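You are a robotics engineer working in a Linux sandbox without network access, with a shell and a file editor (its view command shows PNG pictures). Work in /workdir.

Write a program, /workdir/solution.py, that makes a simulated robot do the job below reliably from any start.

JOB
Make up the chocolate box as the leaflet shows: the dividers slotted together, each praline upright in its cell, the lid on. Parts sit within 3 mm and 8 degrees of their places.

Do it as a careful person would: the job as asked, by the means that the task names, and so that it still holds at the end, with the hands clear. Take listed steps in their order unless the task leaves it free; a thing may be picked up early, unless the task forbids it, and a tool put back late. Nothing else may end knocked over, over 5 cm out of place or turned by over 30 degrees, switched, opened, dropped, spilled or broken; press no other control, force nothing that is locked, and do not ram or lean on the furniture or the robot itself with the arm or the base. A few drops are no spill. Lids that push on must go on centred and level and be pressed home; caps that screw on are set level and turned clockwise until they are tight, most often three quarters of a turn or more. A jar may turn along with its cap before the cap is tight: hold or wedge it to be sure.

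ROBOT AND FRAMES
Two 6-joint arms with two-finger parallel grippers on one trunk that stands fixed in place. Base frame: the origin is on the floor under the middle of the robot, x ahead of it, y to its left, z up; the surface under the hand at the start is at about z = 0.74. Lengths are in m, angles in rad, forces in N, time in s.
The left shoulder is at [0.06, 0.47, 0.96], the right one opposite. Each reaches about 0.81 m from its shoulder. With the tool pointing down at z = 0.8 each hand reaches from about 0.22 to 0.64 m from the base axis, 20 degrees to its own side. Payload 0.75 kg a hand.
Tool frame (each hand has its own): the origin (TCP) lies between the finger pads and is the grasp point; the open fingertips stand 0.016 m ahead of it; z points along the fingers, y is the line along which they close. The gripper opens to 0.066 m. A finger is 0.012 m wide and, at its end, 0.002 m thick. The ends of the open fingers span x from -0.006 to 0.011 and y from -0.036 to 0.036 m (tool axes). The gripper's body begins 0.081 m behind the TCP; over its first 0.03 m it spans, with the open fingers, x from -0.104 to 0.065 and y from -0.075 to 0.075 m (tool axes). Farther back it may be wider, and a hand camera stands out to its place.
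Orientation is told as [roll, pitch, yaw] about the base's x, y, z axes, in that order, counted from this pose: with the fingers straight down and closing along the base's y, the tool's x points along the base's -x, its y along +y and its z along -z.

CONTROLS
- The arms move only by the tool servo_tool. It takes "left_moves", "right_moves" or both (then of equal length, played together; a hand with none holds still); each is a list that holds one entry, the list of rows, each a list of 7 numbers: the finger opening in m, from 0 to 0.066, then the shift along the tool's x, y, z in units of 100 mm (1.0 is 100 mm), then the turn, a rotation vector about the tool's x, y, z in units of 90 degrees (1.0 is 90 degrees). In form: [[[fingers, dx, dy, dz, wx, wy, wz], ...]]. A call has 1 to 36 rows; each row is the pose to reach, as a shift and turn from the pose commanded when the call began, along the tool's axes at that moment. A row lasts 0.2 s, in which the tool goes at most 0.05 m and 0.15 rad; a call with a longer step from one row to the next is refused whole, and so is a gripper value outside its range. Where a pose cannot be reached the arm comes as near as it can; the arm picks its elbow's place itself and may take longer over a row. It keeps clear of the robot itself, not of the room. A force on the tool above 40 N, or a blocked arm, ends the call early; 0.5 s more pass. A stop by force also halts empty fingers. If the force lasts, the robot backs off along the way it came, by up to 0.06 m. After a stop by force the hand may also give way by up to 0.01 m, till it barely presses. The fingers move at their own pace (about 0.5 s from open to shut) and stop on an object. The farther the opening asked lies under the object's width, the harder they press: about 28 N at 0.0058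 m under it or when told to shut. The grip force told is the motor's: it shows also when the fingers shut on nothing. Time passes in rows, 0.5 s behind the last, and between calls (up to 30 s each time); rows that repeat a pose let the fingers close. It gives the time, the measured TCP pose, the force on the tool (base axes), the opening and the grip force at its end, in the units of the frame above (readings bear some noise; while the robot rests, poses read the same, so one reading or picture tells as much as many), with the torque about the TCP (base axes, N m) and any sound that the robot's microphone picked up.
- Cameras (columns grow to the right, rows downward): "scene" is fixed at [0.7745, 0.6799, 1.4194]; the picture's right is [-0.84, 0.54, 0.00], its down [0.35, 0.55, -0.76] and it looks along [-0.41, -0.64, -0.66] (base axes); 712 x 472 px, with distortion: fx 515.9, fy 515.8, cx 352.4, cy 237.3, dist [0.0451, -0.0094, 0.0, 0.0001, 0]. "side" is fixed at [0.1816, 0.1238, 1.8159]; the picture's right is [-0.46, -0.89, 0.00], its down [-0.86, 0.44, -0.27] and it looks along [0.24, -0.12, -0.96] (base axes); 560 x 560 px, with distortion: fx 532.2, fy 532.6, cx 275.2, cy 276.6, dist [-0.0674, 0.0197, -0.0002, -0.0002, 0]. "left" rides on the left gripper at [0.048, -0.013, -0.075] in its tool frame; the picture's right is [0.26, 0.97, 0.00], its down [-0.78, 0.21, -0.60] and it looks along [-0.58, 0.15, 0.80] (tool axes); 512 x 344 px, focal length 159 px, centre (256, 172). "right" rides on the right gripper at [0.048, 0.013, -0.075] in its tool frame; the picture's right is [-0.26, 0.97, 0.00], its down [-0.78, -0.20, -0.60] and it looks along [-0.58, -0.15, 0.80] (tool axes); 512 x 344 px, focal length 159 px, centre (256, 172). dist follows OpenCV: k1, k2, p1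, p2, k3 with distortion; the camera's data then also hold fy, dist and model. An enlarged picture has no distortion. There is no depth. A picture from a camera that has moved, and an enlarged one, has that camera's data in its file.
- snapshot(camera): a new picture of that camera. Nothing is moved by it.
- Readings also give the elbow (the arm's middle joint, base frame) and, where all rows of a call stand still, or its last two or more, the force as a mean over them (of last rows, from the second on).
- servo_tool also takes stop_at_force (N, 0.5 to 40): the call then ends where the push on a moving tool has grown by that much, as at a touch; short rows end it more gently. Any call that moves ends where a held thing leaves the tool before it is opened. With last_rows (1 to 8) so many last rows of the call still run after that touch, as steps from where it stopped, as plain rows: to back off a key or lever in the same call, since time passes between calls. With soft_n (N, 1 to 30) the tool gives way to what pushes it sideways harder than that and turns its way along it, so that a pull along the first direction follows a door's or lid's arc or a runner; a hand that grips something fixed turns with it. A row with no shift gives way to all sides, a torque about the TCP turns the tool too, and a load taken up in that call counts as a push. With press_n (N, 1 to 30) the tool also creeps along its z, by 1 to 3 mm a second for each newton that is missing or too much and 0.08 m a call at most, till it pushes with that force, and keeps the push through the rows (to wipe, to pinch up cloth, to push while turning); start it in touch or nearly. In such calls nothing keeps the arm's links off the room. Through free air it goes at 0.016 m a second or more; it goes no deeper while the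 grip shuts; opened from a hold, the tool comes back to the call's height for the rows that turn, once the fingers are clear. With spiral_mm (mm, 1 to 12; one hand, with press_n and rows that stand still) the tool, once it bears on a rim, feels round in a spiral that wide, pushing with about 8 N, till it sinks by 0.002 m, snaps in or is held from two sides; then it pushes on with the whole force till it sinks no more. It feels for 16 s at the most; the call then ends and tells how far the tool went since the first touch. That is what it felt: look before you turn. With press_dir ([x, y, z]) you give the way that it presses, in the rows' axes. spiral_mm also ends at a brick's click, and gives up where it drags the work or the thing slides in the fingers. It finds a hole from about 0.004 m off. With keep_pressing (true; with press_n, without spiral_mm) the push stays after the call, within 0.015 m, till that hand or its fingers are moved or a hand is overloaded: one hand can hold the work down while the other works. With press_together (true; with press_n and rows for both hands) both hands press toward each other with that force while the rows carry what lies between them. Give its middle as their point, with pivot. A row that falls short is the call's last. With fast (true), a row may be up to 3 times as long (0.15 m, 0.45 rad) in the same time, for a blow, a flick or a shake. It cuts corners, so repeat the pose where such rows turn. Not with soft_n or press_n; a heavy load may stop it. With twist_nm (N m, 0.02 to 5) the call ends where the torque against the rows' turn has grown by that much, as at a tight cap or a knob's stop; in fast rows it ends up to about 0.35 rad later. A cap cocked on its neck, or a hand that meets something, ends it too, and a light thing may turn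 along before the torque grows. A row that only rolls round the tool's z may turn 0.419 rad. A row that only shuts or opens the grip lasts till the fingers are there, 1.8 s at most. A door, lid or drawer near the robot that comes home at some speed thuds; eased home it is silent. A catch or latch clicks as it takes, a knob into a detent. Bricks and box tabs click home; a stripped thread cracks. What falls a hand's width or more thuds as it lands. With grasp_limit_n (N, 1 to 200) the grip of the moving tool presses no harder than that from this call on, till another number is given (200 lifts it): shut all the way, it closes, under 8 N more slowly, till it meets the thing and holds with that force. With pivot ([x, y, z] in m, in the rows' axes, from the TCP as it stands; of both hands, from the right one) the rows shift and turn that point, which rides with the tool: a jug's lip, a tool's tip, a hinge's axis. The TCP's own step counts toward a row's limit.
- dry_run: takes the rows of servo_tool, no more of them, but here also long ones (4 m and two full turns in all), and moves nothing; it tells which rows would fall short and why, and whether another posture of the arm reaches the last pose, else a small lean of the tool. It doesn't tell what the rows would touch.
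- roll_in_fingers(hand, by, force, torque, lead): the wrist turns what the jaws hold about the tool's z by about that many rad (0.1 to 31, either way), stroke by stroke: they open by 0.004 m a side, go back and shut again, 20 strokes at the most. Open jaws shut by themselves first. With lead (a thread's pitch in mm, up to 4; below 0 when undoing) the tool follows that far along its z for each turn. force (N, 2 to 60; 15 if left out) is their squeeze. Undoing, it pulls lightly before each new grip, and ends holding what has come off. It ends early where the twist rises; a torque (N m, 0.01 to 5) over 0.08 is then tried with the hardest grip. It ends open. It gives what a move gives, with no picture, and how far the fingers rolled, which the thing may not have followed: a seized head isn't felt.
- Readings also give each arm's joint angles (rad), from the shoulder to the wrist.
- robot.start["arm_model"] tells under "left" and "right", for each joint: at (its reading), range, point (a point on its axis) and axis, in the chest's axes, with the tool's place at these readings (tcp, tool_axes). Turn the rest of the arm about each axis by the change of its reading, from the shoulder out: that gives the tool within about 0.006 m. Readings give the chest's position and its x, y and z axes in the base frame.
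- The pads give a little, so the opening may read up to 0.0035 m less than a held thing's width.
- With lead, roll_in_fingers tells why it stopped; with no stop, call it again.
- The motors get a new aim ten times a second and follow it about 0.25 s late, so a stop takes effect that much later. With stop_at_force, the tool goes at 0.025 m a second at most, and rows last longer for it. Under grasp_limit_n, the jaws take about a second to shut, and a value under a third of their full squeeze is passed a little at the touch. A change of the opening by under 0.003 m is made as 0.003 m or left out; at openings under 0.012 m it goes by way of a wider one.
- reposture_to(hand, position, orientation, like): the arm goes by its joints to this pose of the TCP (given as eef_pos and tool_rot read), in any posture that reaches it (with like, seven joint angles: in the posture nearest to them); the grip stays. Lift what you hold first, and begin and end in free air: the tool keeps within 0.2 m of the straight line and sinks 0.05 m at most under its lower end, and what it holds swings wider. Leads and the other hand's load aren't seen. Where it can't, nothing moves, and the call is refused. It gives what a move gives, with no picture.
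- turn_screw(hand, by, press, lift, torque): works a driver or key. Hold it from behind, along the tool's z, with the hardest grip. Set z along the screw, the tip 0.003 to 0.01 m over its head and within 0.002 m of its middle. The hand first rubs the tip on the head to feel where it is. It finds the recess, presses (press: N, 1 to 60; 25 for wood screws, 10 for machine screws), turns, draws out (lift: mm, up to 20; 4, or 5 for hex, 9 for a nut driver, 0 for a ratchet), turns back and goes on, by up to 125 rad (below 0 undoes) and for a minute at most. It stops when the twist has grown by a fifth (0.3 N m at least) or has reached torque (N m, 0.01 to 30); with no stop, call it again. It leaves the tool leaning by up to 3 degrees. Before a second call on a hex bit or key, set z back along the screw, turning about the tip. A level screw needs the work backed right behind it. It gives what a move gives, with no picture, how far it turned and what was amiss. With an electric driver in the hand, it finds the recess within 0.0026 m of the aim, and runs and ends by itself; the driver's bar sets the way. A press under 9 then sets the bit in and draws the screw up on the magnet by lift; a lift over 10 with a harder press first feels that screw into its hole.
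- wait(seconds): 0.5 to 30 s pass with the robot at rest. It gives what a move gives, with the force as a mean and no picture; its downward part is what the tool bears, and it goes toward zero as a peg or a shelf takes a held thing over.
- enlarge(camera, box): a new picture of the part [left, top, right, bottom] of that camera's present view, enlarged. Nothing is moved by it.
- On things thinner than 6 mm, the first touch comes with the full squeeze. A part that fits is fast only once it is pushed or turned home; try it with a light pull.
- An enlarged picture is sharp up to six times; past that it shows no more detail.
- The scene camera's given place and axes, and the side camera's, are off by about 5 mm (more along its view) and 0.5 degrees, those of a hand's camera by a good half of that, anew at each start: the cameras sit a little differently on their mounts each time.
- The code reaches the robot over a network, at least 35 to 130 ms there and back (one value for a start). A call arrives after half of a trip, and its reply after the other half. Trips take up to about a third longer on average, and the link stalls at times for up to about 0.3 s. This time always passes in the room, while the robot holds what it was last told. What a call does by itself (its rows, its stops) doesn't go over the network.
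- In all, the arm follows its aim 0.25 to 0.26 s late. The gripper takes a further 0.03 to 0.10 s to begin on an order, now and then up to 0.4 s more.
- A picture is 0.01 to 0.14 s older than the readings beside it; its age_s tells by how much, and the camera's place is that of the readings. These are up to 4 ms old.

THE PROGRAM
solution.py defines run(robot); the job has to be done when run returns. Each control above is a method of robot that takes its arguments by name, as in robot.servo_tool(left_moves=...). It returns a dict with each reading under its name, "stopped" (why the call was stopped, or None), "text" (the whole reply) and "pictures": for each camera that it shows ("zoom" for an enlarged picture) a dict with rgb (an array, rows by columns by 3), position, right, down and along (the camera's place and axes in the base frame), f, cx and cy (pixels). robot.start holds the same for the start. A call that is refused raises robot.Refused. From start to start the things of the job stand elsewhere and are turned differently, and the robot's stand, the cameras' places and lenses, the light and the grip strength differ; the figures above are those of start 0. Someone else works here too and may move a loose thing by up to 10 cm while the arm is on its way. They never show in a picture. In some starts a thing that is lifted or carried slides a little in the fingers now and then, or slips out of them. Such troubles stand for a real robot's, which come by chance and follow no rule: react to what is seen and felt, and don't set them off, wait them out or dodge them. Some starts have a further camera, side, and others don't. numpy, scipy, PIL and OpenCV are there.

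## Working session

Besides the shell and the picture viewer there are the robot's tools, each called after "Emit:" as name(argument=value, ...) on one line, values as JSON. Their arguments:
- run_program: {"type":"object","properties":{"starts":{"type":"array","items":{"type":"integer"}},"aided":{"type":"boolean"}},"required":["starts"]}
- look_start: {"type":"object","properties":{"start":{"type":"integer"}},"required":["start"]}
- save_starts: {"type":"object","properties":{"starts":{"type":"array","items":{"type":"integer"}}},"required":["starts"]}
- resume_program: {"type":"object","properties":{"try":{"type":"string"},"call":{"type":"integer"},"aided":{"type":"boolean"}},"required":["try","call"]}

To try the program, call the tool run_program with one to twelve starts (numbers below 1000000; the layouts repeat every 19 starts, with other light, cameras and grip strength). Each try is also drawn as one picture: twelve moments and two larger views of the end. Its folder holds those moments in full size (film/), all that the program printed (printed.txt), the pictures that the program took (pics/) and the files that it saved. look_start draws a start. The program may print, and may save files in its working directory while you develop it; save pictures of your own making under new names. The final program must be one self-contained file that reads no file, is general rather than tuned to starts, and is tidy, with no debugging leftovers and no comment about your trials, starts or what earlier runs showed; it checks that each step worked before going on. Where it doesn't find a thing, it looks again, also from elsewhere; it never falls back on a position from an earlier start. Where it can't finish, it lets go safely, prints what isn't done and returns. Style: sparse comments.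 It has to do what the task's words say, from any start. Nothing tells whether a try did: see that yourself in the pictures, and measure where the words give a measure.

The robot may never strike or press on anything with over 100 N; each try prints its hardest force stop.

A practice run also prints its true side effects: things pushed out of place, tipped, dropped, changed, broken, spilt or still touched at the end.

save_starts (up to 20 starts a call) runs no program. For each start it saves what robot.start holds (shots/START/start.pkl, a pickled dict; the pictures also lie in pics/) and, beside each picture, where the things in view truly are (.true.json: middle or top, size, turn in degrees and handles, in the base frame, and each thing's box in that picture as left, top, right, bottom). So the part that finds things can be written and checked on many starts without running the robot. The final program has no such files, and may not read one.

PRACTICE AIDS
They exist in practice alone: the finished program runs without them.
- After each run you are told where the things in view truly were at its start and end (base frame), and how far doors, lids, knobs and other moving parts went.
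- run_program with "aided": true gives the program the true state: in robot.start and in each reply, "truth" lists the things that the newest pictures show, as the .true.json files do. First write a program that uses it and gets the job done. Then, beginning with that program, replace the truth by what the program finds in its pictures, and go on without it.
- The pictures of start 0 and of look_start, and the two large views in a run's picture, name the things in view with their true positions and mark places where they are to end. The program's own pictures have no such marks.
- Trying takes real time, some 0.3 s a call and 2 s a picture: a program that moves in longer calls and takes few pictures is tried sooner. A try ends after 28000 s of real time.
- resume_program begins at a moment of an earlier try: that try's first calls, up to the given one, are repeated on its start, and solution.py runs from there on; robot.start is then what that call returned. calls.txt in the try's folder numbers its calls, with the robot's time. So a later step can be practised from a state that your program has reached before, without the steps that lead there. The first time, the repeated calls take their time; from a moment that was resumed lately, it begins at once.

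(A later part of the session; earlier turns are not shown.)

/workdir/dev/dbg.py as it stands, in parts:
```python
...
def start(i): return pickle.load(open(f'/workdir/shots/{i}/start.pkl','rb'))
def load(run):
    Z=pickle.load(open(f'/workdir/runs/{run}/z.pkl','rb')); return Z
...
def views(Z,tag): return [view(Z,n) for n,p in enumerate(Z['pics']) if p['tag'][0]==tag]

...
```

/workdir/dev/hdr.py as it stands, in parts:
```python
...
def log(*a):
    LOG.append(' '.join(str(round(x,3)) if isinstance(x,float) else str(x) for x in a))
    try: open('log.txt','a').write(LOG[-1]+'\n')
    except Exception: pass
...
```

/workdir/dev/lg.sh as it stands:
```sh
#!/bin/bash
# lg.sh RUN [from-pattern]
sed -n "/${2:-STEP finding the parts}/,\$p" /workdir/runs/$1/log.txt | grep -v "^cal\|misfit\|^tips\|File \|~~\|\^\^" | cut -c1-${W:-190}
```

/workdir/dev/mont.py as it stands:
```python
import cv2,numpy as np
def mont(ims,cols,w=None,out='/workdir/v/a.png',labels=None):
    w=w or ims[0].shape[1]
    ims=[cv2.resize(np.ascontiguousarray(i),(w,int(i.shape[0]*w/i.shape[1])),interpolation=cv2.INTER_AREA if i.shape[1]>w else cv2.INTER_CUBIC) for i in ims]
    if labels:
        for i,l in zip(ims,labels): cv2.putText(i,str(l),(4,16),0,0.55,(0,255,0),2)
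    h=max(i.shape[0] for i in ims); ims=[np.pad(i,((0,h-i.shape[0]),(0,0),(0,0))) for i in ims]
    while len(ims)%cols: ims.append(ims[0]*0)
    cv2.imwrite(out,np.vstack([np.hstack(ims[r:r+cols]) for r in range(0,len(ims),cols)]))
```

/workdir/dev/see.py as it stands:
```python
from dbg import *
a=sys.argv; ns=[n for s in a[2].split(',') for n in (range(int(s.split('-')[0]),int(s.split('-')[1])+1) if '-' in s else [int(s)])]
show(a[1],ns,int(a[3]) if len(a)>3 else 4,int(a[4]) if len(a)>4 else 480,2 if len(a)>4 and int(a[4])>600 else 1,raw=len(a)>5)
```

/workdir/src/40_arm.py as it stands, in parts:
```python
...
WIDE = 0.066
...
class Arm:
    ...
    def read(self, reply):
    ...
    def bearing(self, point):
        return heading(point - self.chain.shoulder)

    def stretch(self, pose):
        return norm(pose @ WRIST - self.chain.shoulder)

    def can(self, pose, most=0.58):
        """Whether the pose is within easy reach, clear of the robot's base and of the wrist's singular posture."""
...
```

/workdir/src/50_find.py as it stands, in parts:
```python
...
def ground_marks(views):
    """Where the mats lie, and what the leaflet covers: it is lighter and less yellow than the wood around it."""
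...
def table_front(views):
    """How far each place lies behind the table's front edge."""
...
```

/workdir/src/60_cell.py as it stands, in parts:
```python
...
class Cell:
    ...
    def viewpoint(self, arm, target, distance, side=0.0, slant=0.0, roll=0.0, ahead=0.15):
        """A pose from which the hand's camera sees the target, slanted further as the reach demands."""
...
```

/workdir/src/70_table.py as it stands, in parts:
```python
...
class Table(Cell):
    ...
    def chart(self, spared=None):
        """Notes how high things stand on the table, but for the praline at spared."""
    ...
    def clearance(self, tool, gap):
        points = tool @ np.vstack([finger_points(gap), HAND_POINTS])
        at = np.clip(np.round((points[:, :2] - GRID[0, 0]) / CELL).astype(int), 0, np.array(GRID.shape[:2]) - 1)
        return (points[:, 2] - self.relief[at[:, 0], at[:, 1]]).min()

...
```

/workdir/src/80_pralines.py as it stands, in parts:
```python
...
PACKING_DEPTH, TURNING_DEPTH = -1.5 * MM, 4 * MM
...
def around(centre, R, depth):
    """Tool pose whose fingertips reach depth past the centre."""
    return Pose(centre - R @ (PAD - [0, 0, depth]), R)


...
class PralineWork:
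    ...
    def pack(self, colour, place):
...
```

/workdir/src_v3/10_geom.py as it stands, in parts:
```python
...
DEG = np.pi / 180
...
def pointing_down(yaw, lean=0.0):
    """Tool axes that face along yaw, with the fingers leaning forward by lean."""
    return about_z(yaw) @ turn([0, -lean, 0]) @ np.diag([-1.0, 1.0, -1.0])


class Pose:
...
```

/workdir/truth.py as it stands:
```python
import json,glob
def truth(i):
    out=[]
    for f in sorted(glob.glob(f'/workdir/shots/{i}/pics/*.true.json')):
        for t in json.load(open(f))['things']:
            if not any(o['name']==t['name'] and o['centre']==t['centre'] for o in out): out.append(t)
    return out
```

```bash
cd /workdir; W=260 dev/lg.sh 022_start45 | grep -A22 "^stock" | cut -c1-400; grep "^stock" runs/022_start45/log.txt | sed 's/.*\]\] \[\[/[[/'; grep "^  box" runs/022_start45/log.txt | tail -2
```

```text
stock 0.252 <[327.  501.9 746.5] [-3.6 -1.2 87.4]> [[<[563.2 398.7 746.4] [-0.   0.  90.6]>], [<[427.5 351.4 746.1] [ 0.  -0.  93.9]>, <[495.4 358.1 744.7] [-0.   0.  90.4]>, <[494.3 478.6 745.1] [ 0.  -0.  90.5]>]] [[0.406, -0.152], [0.488, -0.092], [0.462, -
STEP finding the pralines 89.9
examine [52, 53] [ 406. -152.  754.] 3 [ 405.51 -150.8   757.63] 2 0.86 0.67
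examine [54, 55] [488. -92. 754.] 1 [487.57 -91.52 757.24] 4 0.95 0.82
examine [56, 57] [ 462. -218.  754.] 1 [ 461.74 -218.    757.47] 2 0.92 0.88
examine [58, 59] [ 306. -136.  754.] 2 [ 304.68 -134.89  757.01] 3 0.94 0.71
examine [60, 61] [560. -92. 754.] 4 [558.94 -93.74 757.67] 4 0.7 0.67
examine [62, 63] [ 520. -242.  754.] 4 [ 519.42 -241.02  757.01] 2 0.78 0.61
examine [64, 65] [ 260. -124.  754.] 4 [ 262.92 -130.31  741.1 ] 28 0.41 0.0
examine [66, 67] [258. -62. 754.] 4 [263.77 -43.7  709.97] 3 -0.23 0.0
examine [70, 71] [280. -94. 754.] 2 [275.26 -90.07 754.02] 92 0.88 0.79
examine [72, 73] [ 268. -134.  754.] 4 [ 263.2  -123.8   728.64] 15 0.38 0.0
examine [74, 75] [454.  74. 754.] 1 [446.33  92.96 760.54] 60 0.45 0.04
examine [77, 78] [436.  92. 754.] 1 [432.5  110.66 750.41] 69 0.7 0.17
examine [79, 80] [ 268. -134.  754.] 4 [ 262.87 -124.09  728.66] 15 0.39 0.0
examine [97, 98] [ 258. -122.  754.] 4 [ 260.64 -129.74  742.46] 29 0.38 0.0
examine [99, 100] [258. -62. 754.] 4 [264.42 -44.58 709.99] 11 -0.22 0.02
STEP bringing the box within reach 262.7
spot <[360.  68. 740.] [  0.   0. 150.]> 7.177
close left 102 <[498.2 157.2 740.1] [ 0.1 -0.   9.9]> 1.0 419
carry <[-10.   40.2  32. ] [  0. 180.   0.]> <[360.  68. 740.] [  0.   0. -30.]> [0.   0.   0.02]
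close left 103 <[498.2 157.6 740. ] [0.  0.1 9.9]> 1.0 262
     trim 0 True [-0.9 -0.1  0.3 -0.2]
[[0.406, -0.152], [0.488, -0.092], [0.462, -0.218], [0.306, -0.136], [0.622, -0.024], [0.56, -0.092], [0.52, -0.242], [0.638, 0.024], [0.26, -0.124], [0.692, 0.418], [0.258, -0.062], [0.26, -0.54]]
  box 170 <[362.9  65.3 740.4] [  0.2   0.2 -31.2]> 0.95 211
  box 172 <[363.   65.3 740.4] [  0.1   0.2 -31.2]> 0.94 233
```

View /workdir/runs/022_start45/film.png

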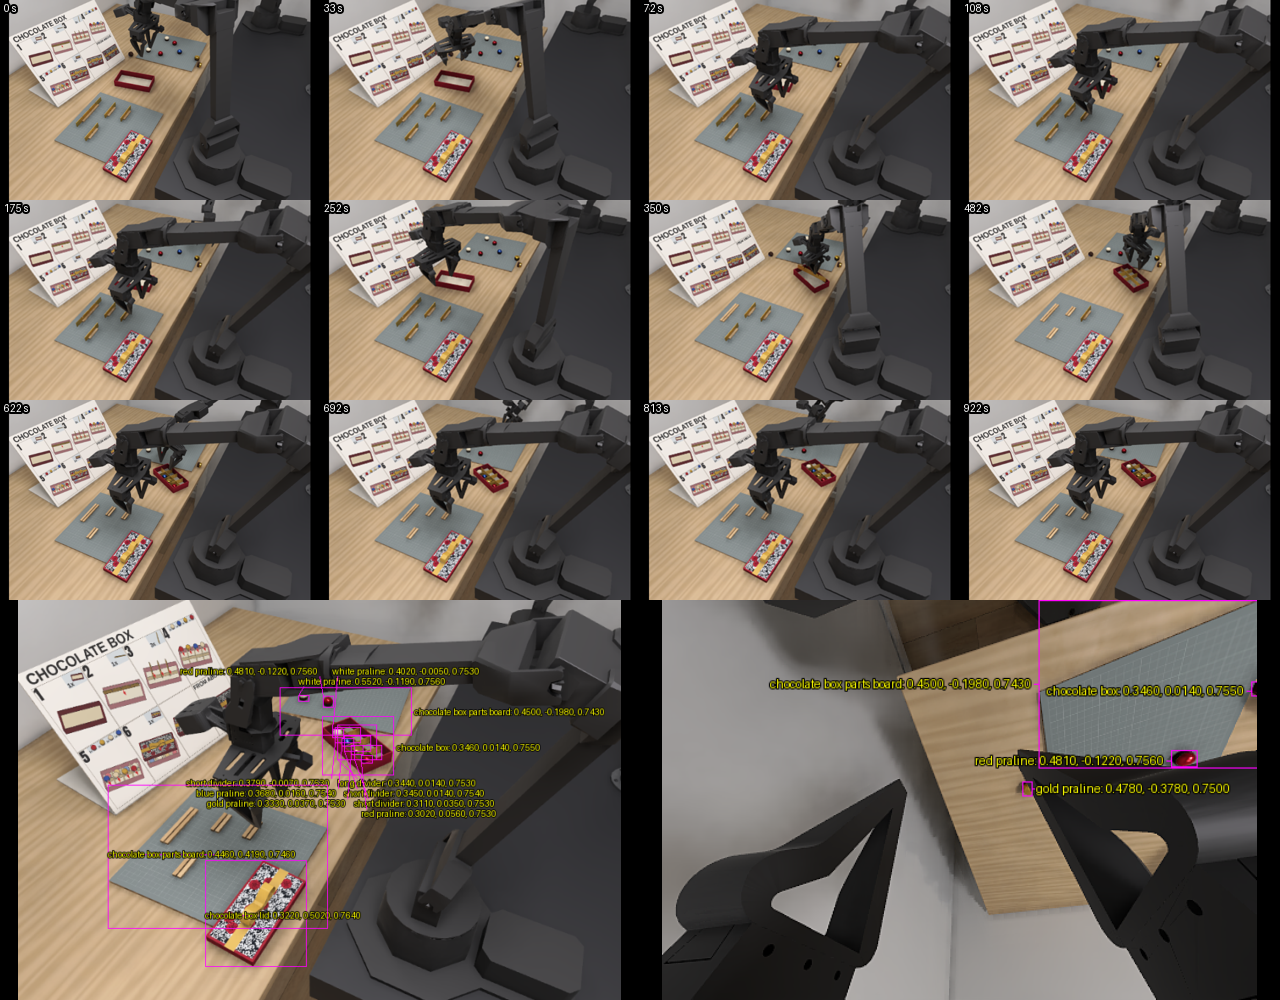

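```bash
cd /workdir/dev; cat > off.py <<'E'
from dbg import *
class Fake:
    def __init__(s,n): s.start=start(n%19)
def table(run):
    Z=load(run); T=Table(Fake(int(run.split('start')[1])))
    for a,(o,p,R) in zip(T.arms,Z['cal']): a.offsets=o; a.mount=Pose(p,R)
    A=views(Z,'finding the parts'); T.box=Pose(*Z['box']); T.front=table_front(A); T.mats,T.leaflet=ground_marks(A)
    return T,Z
E
cat > t2.py <<'E'
from off import *
for run,p in (('022_start45',[.622,-.024,.754]),('022_start46',[.596,-.018,.754])):
    T,Z=table(run); p=np.array(p); arm=T.right; T.sweets=[p]; T.chart(p)
    for side,slant in ((0, 0), (0.8, 0.4), (-0.8, 0.4), (0.4, 0.4), (-0.4, 0.4), (0, 0.5)):
        v=T.viewpoint(arm,p,.17,side,slant); print(side,slant,v and (v.p,np.arccos(-v.R[2,2])/DEG,T.clearance(v,WIDE)))
    for lean in range(30,56,5):
        print(lean,[(int(arm.can(t,.59)),round(arm.stretch(t),3),round(T.clearance(t,.04)*1e3)) for t in [around(p,pointing_down(arm.bearing(p)+d*DEG,lean*DEG),TURNING_DEPTH) for d in (-15,0,15)]])
E
python3 t2.py; grep -n "examine.*596\|examine.*\[ 59\|stand_up\|STOP" ../runs/022_start46/log.txt | cut -c1-150; python3 see.py 022_start45 194-201 4 400 raw
```

```text
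0 0 (array([ 0.6 , -0.06,  0.84]), np.float64(37.242256683503506), np.float64(0.07943648680434778))
0.8 0.4 None
-0.8 0.4 None
0.4 0.4 None
-0.4 0.4 None
0 0.5 None
30 [(0, 0.618, 8), (0, 0.614, 8), (0, 0.618, 8)]
35 [(0, 0.604, 8), (0, 0.599, 8), (0, 0.604, 8)]
40 [(0, 0.59, 8), (0, 0.585, 8), (0, 0.59, 8)]
45 [(0, 0.578, 8), (0, 0.572, 8), (0, 0.578, 8)]
50 [(0, 0.568, 5), (0, 0.561, 5), (0, 0.568, 5)]
55 [(0, 0.559, -4), (0, 0.551, -4), (0, 0.559, -4)]
0 0 (array([ 0.58, -0.05,  0.85]), np.float64(31.51267873219528), np.float64(0.08471986270565868))
0.8 0.4 None
-0.8 0.4 None
0.4 0.4 None
-0.4 0.4 None
0 0.5 None
30 [(0, 0.602, 8), (0, 0.598, 8), (0, 0.602, 8)]
35 [(0, 0.587, 8), (0, 0.582, 8), (0, 0.587, 8)]
40 [(0, 0.574, 8), (1, 0.568, 8), (0, 0.574, 8)]
45 [(1, 0.562, 8), (0, 0.556, 8), (1, 0.562, 8)]
50 [(1, 0.552, 5), (0, 0.545, 5), (1, 0.552, 5)]
55 [(0, 0.543, -4), (0, 0.535, -4), (0, 0.543, -4)]
74:STOP left stopped in row 9 (left hand): the held thing left the tool; the commanded pose is now the measured one [ 5.4 -5.6  0.7] 259.8 <[379.5  61
290:examine [181, 182] [596. -26. 754.] 1 [601.6  -17.73 753.47] 17 0.8 0.62
304:    return self.stand_up(min(tipped, key=lambda each: (each.colour != colour, each.pose.tilt)))
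306:  File "solution.py", line 1672, in stand_up
```

View /workdir/v/a.png

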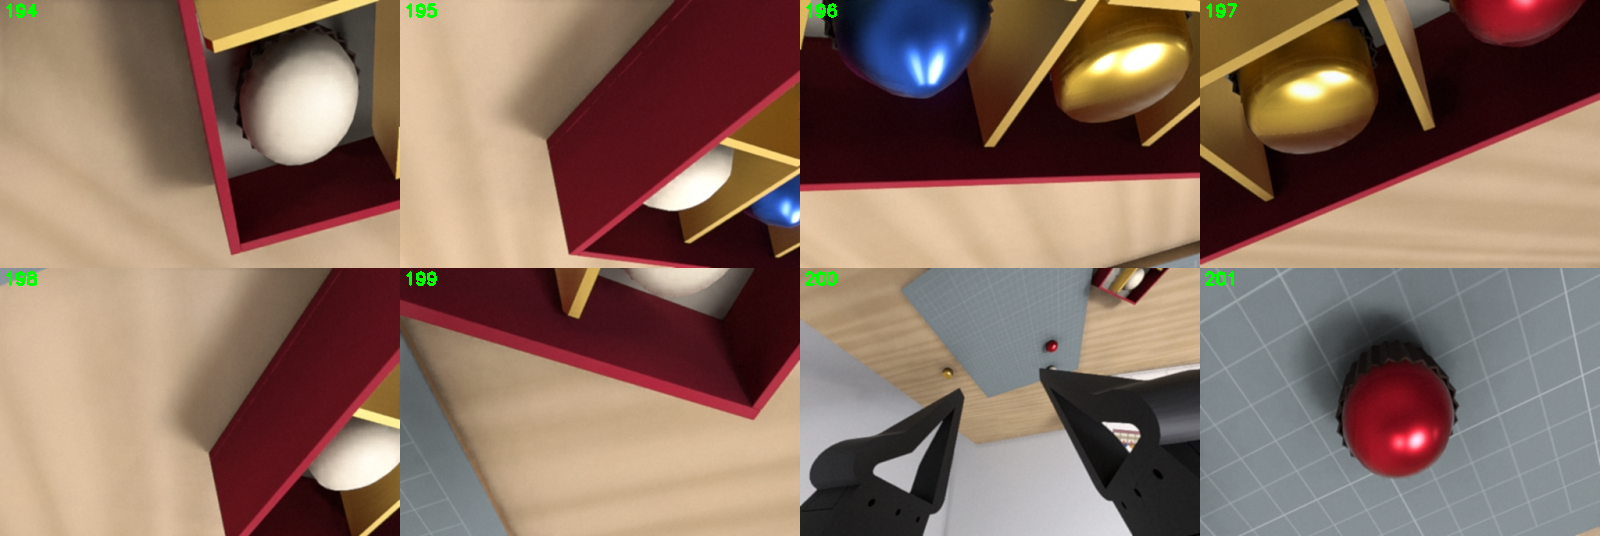

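```bash
cd /workdir; cat > dev/st2.py <<'E'
import sys,glob,re,numpy as np
num=lambda s:[float(x) for x in re.findall(r'-?\d+\.?\d*',s)]
for f in sorted(glob.glob(f'/workdir/runs/{sys.argv[1]}_*/log.txt')):
    L=open(f).read().splitlines(); S=None; box=None
    for i,l in enumerate(L):
        if l.startswith('PACK'): pack=num(l); first=True
        if l.startswith('  release'): rel=num(l); tr=L[i-1][10:]; b0=box
        if l.startswith('  in hand'): ih=num(l)
        if l.startswith('  opened'): op=num(l)
        if l.startswith('  box'): box=np.array(num(l)[1:3])
        if 'LANDED' in l and 'TRUE' in l and 'None' not in l and first:
            n=num(l); first=False; s=np.array(n[10:]); d=0 if S is None or len(S)!=len(s) else abs(s-S).max()
            if S is None: d=abs(s).max()
            S=s
            if np.hypot(*n[7:9])>float(sys.argv[2]) or d>1: print(f.split('/')[-2][9:],'c',int(n[0]),'cell',pack[1:3],'yaw/lean',pack[-2]%360,pack[-1],'fall',rel[0],'rel',rel[1:4],'op',op[1:4],'hand',ih[5:8],'seen',n[2:4],'TRUE',n[7:9],'box',(box-b0).round(1),s,tr[:8])
E
python3 dev/st2.py 022 1.95; grep "^STOP" runs/022_start5[02]/log.txt | cut -c14-200
```

```text
43 c 3 cell [60.0, 20.0] yaw/lean 15.0 20.0 fall 10.1 rel [0.63, 0.61, 11.89] op [1.15, 0.29, 12.19] hand [0.89, -0.11, 16.96] seen [4.14, 1.39] TRUE [1.6, 1.2] box [ 0.2 -1. ] [0. 0. 0.] 10 True 
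43 c 4 cell [20.0, 20.0] yaw/lean 30.0 15.0 fall 10.6 rel [-0.71, -0.2, 11.57] op [0.24, -0.81, 11.43] hand [-0.08, -0.32, 17.01] seen [-2.29, -0.12] TRUE [-2.3, 0.3] box [0.4 1.7] [0. 0. 0.] 8 True [
45 c 1 cell [-60.0, 20.0] yaw/lean 105.0 25.0 fall 10.8 rel [0.31, 0.02, 10.79] op [0.24, 0.46, 11.19] hand [2.73, -0.39, 17.51] seen [0.93, -0.37] TRUE [0.9, 0.3] box [-0.2  0.1] [ 0.  0. -5.] 4 True [
46 c 1 cell [60.0, -20.0] yaw/lean 285.0 20.0 fall 11.9 rel [-0.0, -0.15, 12.67] op [-0.26, -0.2, 11.99] hand [3.09, -0.11, 15.73] seen [-0.49, 0.99] TRUE [-0.2, 0.0] box [-0.7  1. ] [ 0. -7.  0.] 4 True [
46 c 2 cell [20.0, -20.0] yaw/lean 270.0 20.0 fall 9.5 rel [-0.04, 0.07, 10.75] op [-1.2, -1.14, 13.05] hand [2.0, -0.21, 17.31] seen [-1.02, -1.86] TRUE [-1.8, -1.9] box [-0.4  0. ] [ 0. -7.  0.] 1 True [
46 c 3 cell [-20.0, -20.0] yaw/lean 270.0 20.0 fall 10.2 rel [-0.38, -0.19, 11.05] op [-0.38, -0.19, 10.95] hand [1.33, -0.34, 16.86] seen [-1.35, -1.24] TRUE [-2.3, 0.5] box [-0.1  0.2] [ 0. -7. -2.] 0 True [
46 c 4 cell [-60.0, -20.0] yaw/lean 255.0 20.0 fall 10.3 rel [0.14, 0.43, 10.82] op [0.24, 1.27, 8.38] hand [2.06, 0.44, 18.32] seen [0.71, 1.2] TRUE [0.6, 0.9] box [ 0.5 -0.7] [ 1. -6. 10.] 2 True [
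46 c 3 cell [60.0, 20.0] yaw/lean 285.0 10.0 fall 12.8 rel [0.13, 0.48, 12.65] op [0.29, -0.82, 12.89] hand [-0.17, -0.45, 15.11] seen [0.07, 0.88] TRUE [0.1, 1.8] box [-0.6 -0.4] [ 1. -2. 10.] 4 True [
47 c 4 cell [20.0, 20.0] yaw/lean 45.0 5.0 fall 6.9 rel [-0.92, -0.45, 6.65] op [-0.7, -0.58, 6.78] hand [2.33, -0.25, 17.1] seen [-0.26, -0.38] TRUE [-0.2, 0.2] box [-0.1  0. ] [ 1.  0. -1.] 9 True [
50 c 4 cell [20.0, 20.0] yaw/lean 270.0 10.0 fall 8.1 rel [-0.02, 4.04, 6.0] op [-0.25, 6.11, 6.13] hand [2.27, 0.74, 17.47] seen [0.69, 2.57] TRUE [0.5, 2.4] box [ 0.2 -0.4] [ 0. -3.  0.] 12 False
51 c 4 cell [60.0, 20.0] yaw/lean 75.0 25.0 fall 10.9 rel [0.4, 0.02, 11.67] op [0.14, -0.13, 11.67] hand [3.56, 0.2, 17.13] seen [-1.3, 0.66] TRUE [-1.6, 0.9] box [ 1.4 -0.5] [0. 8. 0.] 6 True [
51 c 2 cell [20.0, -20.0] yaw/lean 90.0 15.0 fall 12.4 rel [-0.63, -0.25, 12.35] op [-0.42, -1.37, 9.64] hand [-0.55, 0.6, 14.45] seen [-0.85, 0.38] TRUE [-1.0, 1.0] box [-0.1  0.1] [-2.  8.  0.] 0 True [
51 c 1 cell [60.0, -20.0] yaw/lean 60.0 15.0 fall 9.8 rel [-0.62, 0.22, 9.49] op [-0.95, 0.27, 9.57] hand [3.61, 0.23, 16.72] seen [-1.27, -0.24] TRUE [-1.5, 0.5] box [-0.2  0.1] [-2.  5.  0.] 6 True [
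52 c 4 cell [-60.0, -20.0] yaw/lean 315.0 0.0 fall 9.4 rel [2.6, -1.85, 12.73] op [2.81, -1.97, 12.83] hand [1.72, -0.24, 16.87] seen [2.73, -1.68] TRUE [2.8, -2.6] box [ 0.4 -0.6] [0. 0. 0.] 12 False
52 c 3 cell [60.0, 20.0] yaw/lean 30.0 15.0 fall 6.8 rel [1.12, -2.11, 8.58] op [1.22, -2.21, 8.58] hand [1.55, -0.54, 19.59] seen [2.27, -1.81] TRUE [1.1, -2.5] box [ 0.  -0.2] [0. 0. 0.] 12 False
56 c 4 cell [-60.0, -20.0] yaw/lean 255.0 30.0 fall 12.6 rel [-0.22, 0.47, 13.15] op [0.03, 0.43, 13.33] hand [1.99, 0.77, 16.92] seen [0.52, -1.82] TRUE [0.2, -2.1] box [ 0.2 -0.2] [0. 0. 0.] 4 True [
56 c 3 cell [60.0, 20.0] yaw/lean 300.0 20.0 fall 12.3 rel [0.22, -0.53, 13.45] op [0.93, -0.05, 13.85] hand [1.16, 0.07, 16.46] seen [0.52, -0.75] TRUE [1.4, -2.6] box [-0.2 -0.3] [0. 0. 0.] 3 True [
t50/log.txt:STOP right stopped in row 4 (right hand): the held thing left the tool; the commanded pose is now the measured one [ 3.3  1.3 -0.7] 513.5 <[ 538.6 -240.6  801.8] [-39.8 150.1 
t50/log.txt:STOP right stopped in row 4 (right hand): the held thing left the tool; the commanded pose is now the measured one [ 4.6  1.4 -0.2] 535.7 <[ 534.2 -242.   794.3] [-40.3 151.2 
t50/log.txt:STOP right stopped in row 4 (right hand): the held thing left the tool; the commanded pose is now the measured one [ 3.7  1.7 -0.6] 558.4 <[ 536.2 -241.8  795.8] [-40.9 150.4 
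t50/log.txt:STOP right stopped in row 4 (right hand): the held thing left the tool; the commanded pose is now the measured one [3.7 3.3 1.1] 809.7 <[525.7 -91.9 805.1] [-62.4 153.5   8.4]
t52/log.txt:STOP right stopped in row 4 (right hand): the held thing left the tool; the commanded pose is now the measured one [ 1.5  0.2 -0.7] 553.1 <[ 456.8 -398.   803.5] [-24.  178.1 
t52/log.txt:STOP right stopped in row 1 (right hand): the held thing left the tool; the commanded pose is now the measured one [4.5 1.5 0. ] 587.2 <[ 535.  -365.8  783.2] [-23.4 177.4   0
t52/log.txt:STOP right stopped in row 4 (right hand): the held thing left the tool; the commanded pose is now the measured one [ 7.8  3.7 -0.4] 688.1 <[ 574.1 -220.3  803.4] [-45.3 169.6 
t52/log.txt:STOP right stopped in row 4 (right hand): the held thing left the tool; the commanded pose is now the measured one [7.9 3.7 1.2] 711.6 <[ 574.  -220.7  801.8] [-45.1 169.2   1
t52/log.txt:STOP right stopped in row 3 (right hand): the held thing left the tool; the commanded pose is now the measured one [-1.  -0.2  0. ] 864.1 <[ 483.1 -560.3  796.4] [ 24.1 178.4 
t52/log.txt:STOP right stopped in row 4 (right hand): the held thing left the tool; the commanded pose is now the measured one [-1.2  1.  -1.1] 885.6 <[ 486.5 -559.9  798.1] [ 23.8 177.8 
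t52/log.txt:STOP right stopped in row 4 (right hand): the held thing left the tool; the commanded pose is now the measured one [-2.9  0.  -0.1] 906.4 <[ 484.5 -558.   795.3] [ 23.2 178.5 
t52/log.txt:STOP right stopped in row 3 (right hand): the held thing left the tool; the commanded pose is now the measured one [ 6.4 -1.1 -0.5] 928.1 <[ 487.  -556.9  797.4] [ 23.  177.3 
t52/log.txt:STOP right stopped in row 4 (right hand): the held thing left the tool; the commanded pose is now the measured one [ 2.6 -1.2  0.8] 949.0 <[ 484.3 -556.6  794.7] [ -24.  -178.
t52/log.txt:STOP right stopped in row 4 (right hand): the held thing left the tool; the commanded pose is now the measured one [ 3.8 -0.7  0.5] 969.7 <[ 487.2 -555.   795.5] [ 23.4 178.3 
t52/log.txt:STOP right stopped in row 4 (right hand): the held thing left the tool; the commanded pose is now the measured one [-1.3  0.1 -0.7] 1013.9 <[ 484.3 -557.1  796.8] [ -23.5 -178
t52/log.txt:STOP right stopped in row 4 (right hand): the held thing left the tool; the commanded pose is now the measured one [-1.4  0.3 -0.1] 1057.9 <[ 487.7 -557.7  796.6] [ 23.5 178.4
```

```bash
cd /workdir; ls; ls src dev; wc -l src/*.py; cat build.py; cat dev/hdr.py
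```

```text
build.py
dev
pics
runs
shots
solution.py
src
src_v1
src_v2
src_v3
start0
truth.py
v
dev:
b.py
base0.py
cal.pkl
dbg.py
e1.py
e2.py
ed.py
hdr.py
kin0.py
lg.sh
m0.py
mont.py
off.py
p1.py
p2.py
p3.py
p4.py
see.py
st.py
st2.py
sw11.pkl
sw15.pkl
t1.py
t2.py
t3.py
t4.py
t41.py
t5.py
t6.py
t7.py
t8.py
u1.py
u2.py
u3.py
u4.py
u5.py
u6.py
u7.py
v1.py
v2.py
vis0.py
x1.py
x2.py
x3.py
x4.py
x5.py
x6.py
x7.py

src:
10_geom.py
20_vision.py
30_shapes.py
40_arm.py
50_find.py
55_pralines_seen.py
60_cell.py
70_table.py
75_dividers.py
80_pralines.py
85_lid.py
90_run.py
   91 src/10_geom.py
  205 src/20_vision.py
   90 src/30_shapes.py
  231 src/40_arm.py
  146 src/50_find.py
   84 src/55_pralines_seen.py
  183 src/60_cell.py
  251 src/70_table.py
  225 src/75_dividers.py
  290 src/80_pralines.py
  158 src/85_lid.py
   52 src/90_run.py
 2006 total
"""build.py [dev|final] [extra files]: joins src/*.py into solution.py; #DBG lines are for development only."""
import sys,glob
mode=sys.argv[1]; fs=sorted(glob.glob('/workdir/src/*.py'))
txt=[open(f).read() for f in fs]
if mode=='final':
    out=''.join(l for l in ''.join(txt).splitlines(True) if '#DBG' not in l).rstrip()+'\n'
else:
    out=txt[0]+open('/workdir/dev/hdr.py').read()+''.join(txt[1:])+''.join(open(f).read() for f in sys.argv[2:])
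open('/workdir/solution.py','w').write(out); compile(out,'s','exec'); print(len(out.splitlines()),'lines')
import pickle,time
np.set_printoptions(suppress=True,linewidth=200,precision=2)
GM=[];LAG=[];TRIM=[];PICS=[];LOG=[]
Pose.__repr__=lambda s:'<%s %s>'%((s.p*1e3).round(1),np.degrees(turn_of(s.R)).round(1))
def log(*a):
    LOG.append(' '.join(str(round(x,3)) if isinstance(x,float) else str(x) for x in a))
    try: open('log.txt','a').write(LOG[-1]+'\n')
    except Exception: pass
def _name(s):
    s=list(s)
    return [k for k,v in globals().items() if k.isupper() and (isinstance(v,list) or hasattr(v,'parts')) and k not in('PICS','LOG') and len(list(v))>1 and list(v)[0] is s[0]][:1]
def keep(view,items=(),fits=()):
    PICS[view.n].setdefault('drawn',[]).append(dict(pose=(view.pose.p,view.pose.R),items=[(_name(s),p.p,p.R) for s,p in items],marks=[e for f in fits for v,P,e,n in getattr(f,'marks',[]) if v is view]))
def dump(c,**kw):
    pickle.dump(dict(pics=PICS,lag=LAG,log=LOG,cal=[(a.offsets,a.mount.p,a.mount.R) for a in c.arms],box=c.box and (c.box.p,c.box.R),**kw),open('z.pkl','wb'))
def _truth(table):
    try: return table.robot.snapshot(camera='scene').get('truth') if 'truth' in table.robot.start else None
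    except Exception: return None
def true_miss(table,colour,place):
    T=_truth(table)
    if not T: return ''
    b=[t for t in T if t['name']=='chocolate box']
    if not b: return 'nobox'
    B=turned_like(flat(*b[0]['centre'][:2],TABLE,b[0]['yaw']*DEG),table.box); B=flat(*B.p,table.box.yaw)
    P=[(B.inv@np.array(t['centre'])-place.p,t['tilt']) for t in T if 'praline' in t['name']]
    p=min(P,key=lambda p:norm(p[0][:2]),default=None)
    S=[round(wrap(t['yaw']-b[0]['yaw']-90,180)) for t in T if 'short' in t['name'] and norm(np.array(t['centre'])-b[0]['centre'])<.06]
    return 'TRUE',p and ((p[0][:2]*1e3).round(1).tolist(),p[1]),S
def true_lid(table):
    return [(t['centre'],t['yaw'],t['tilt']) for t in _truth(table) or [] if t['name'] in('chocolate box','chocolate box lid')]
```

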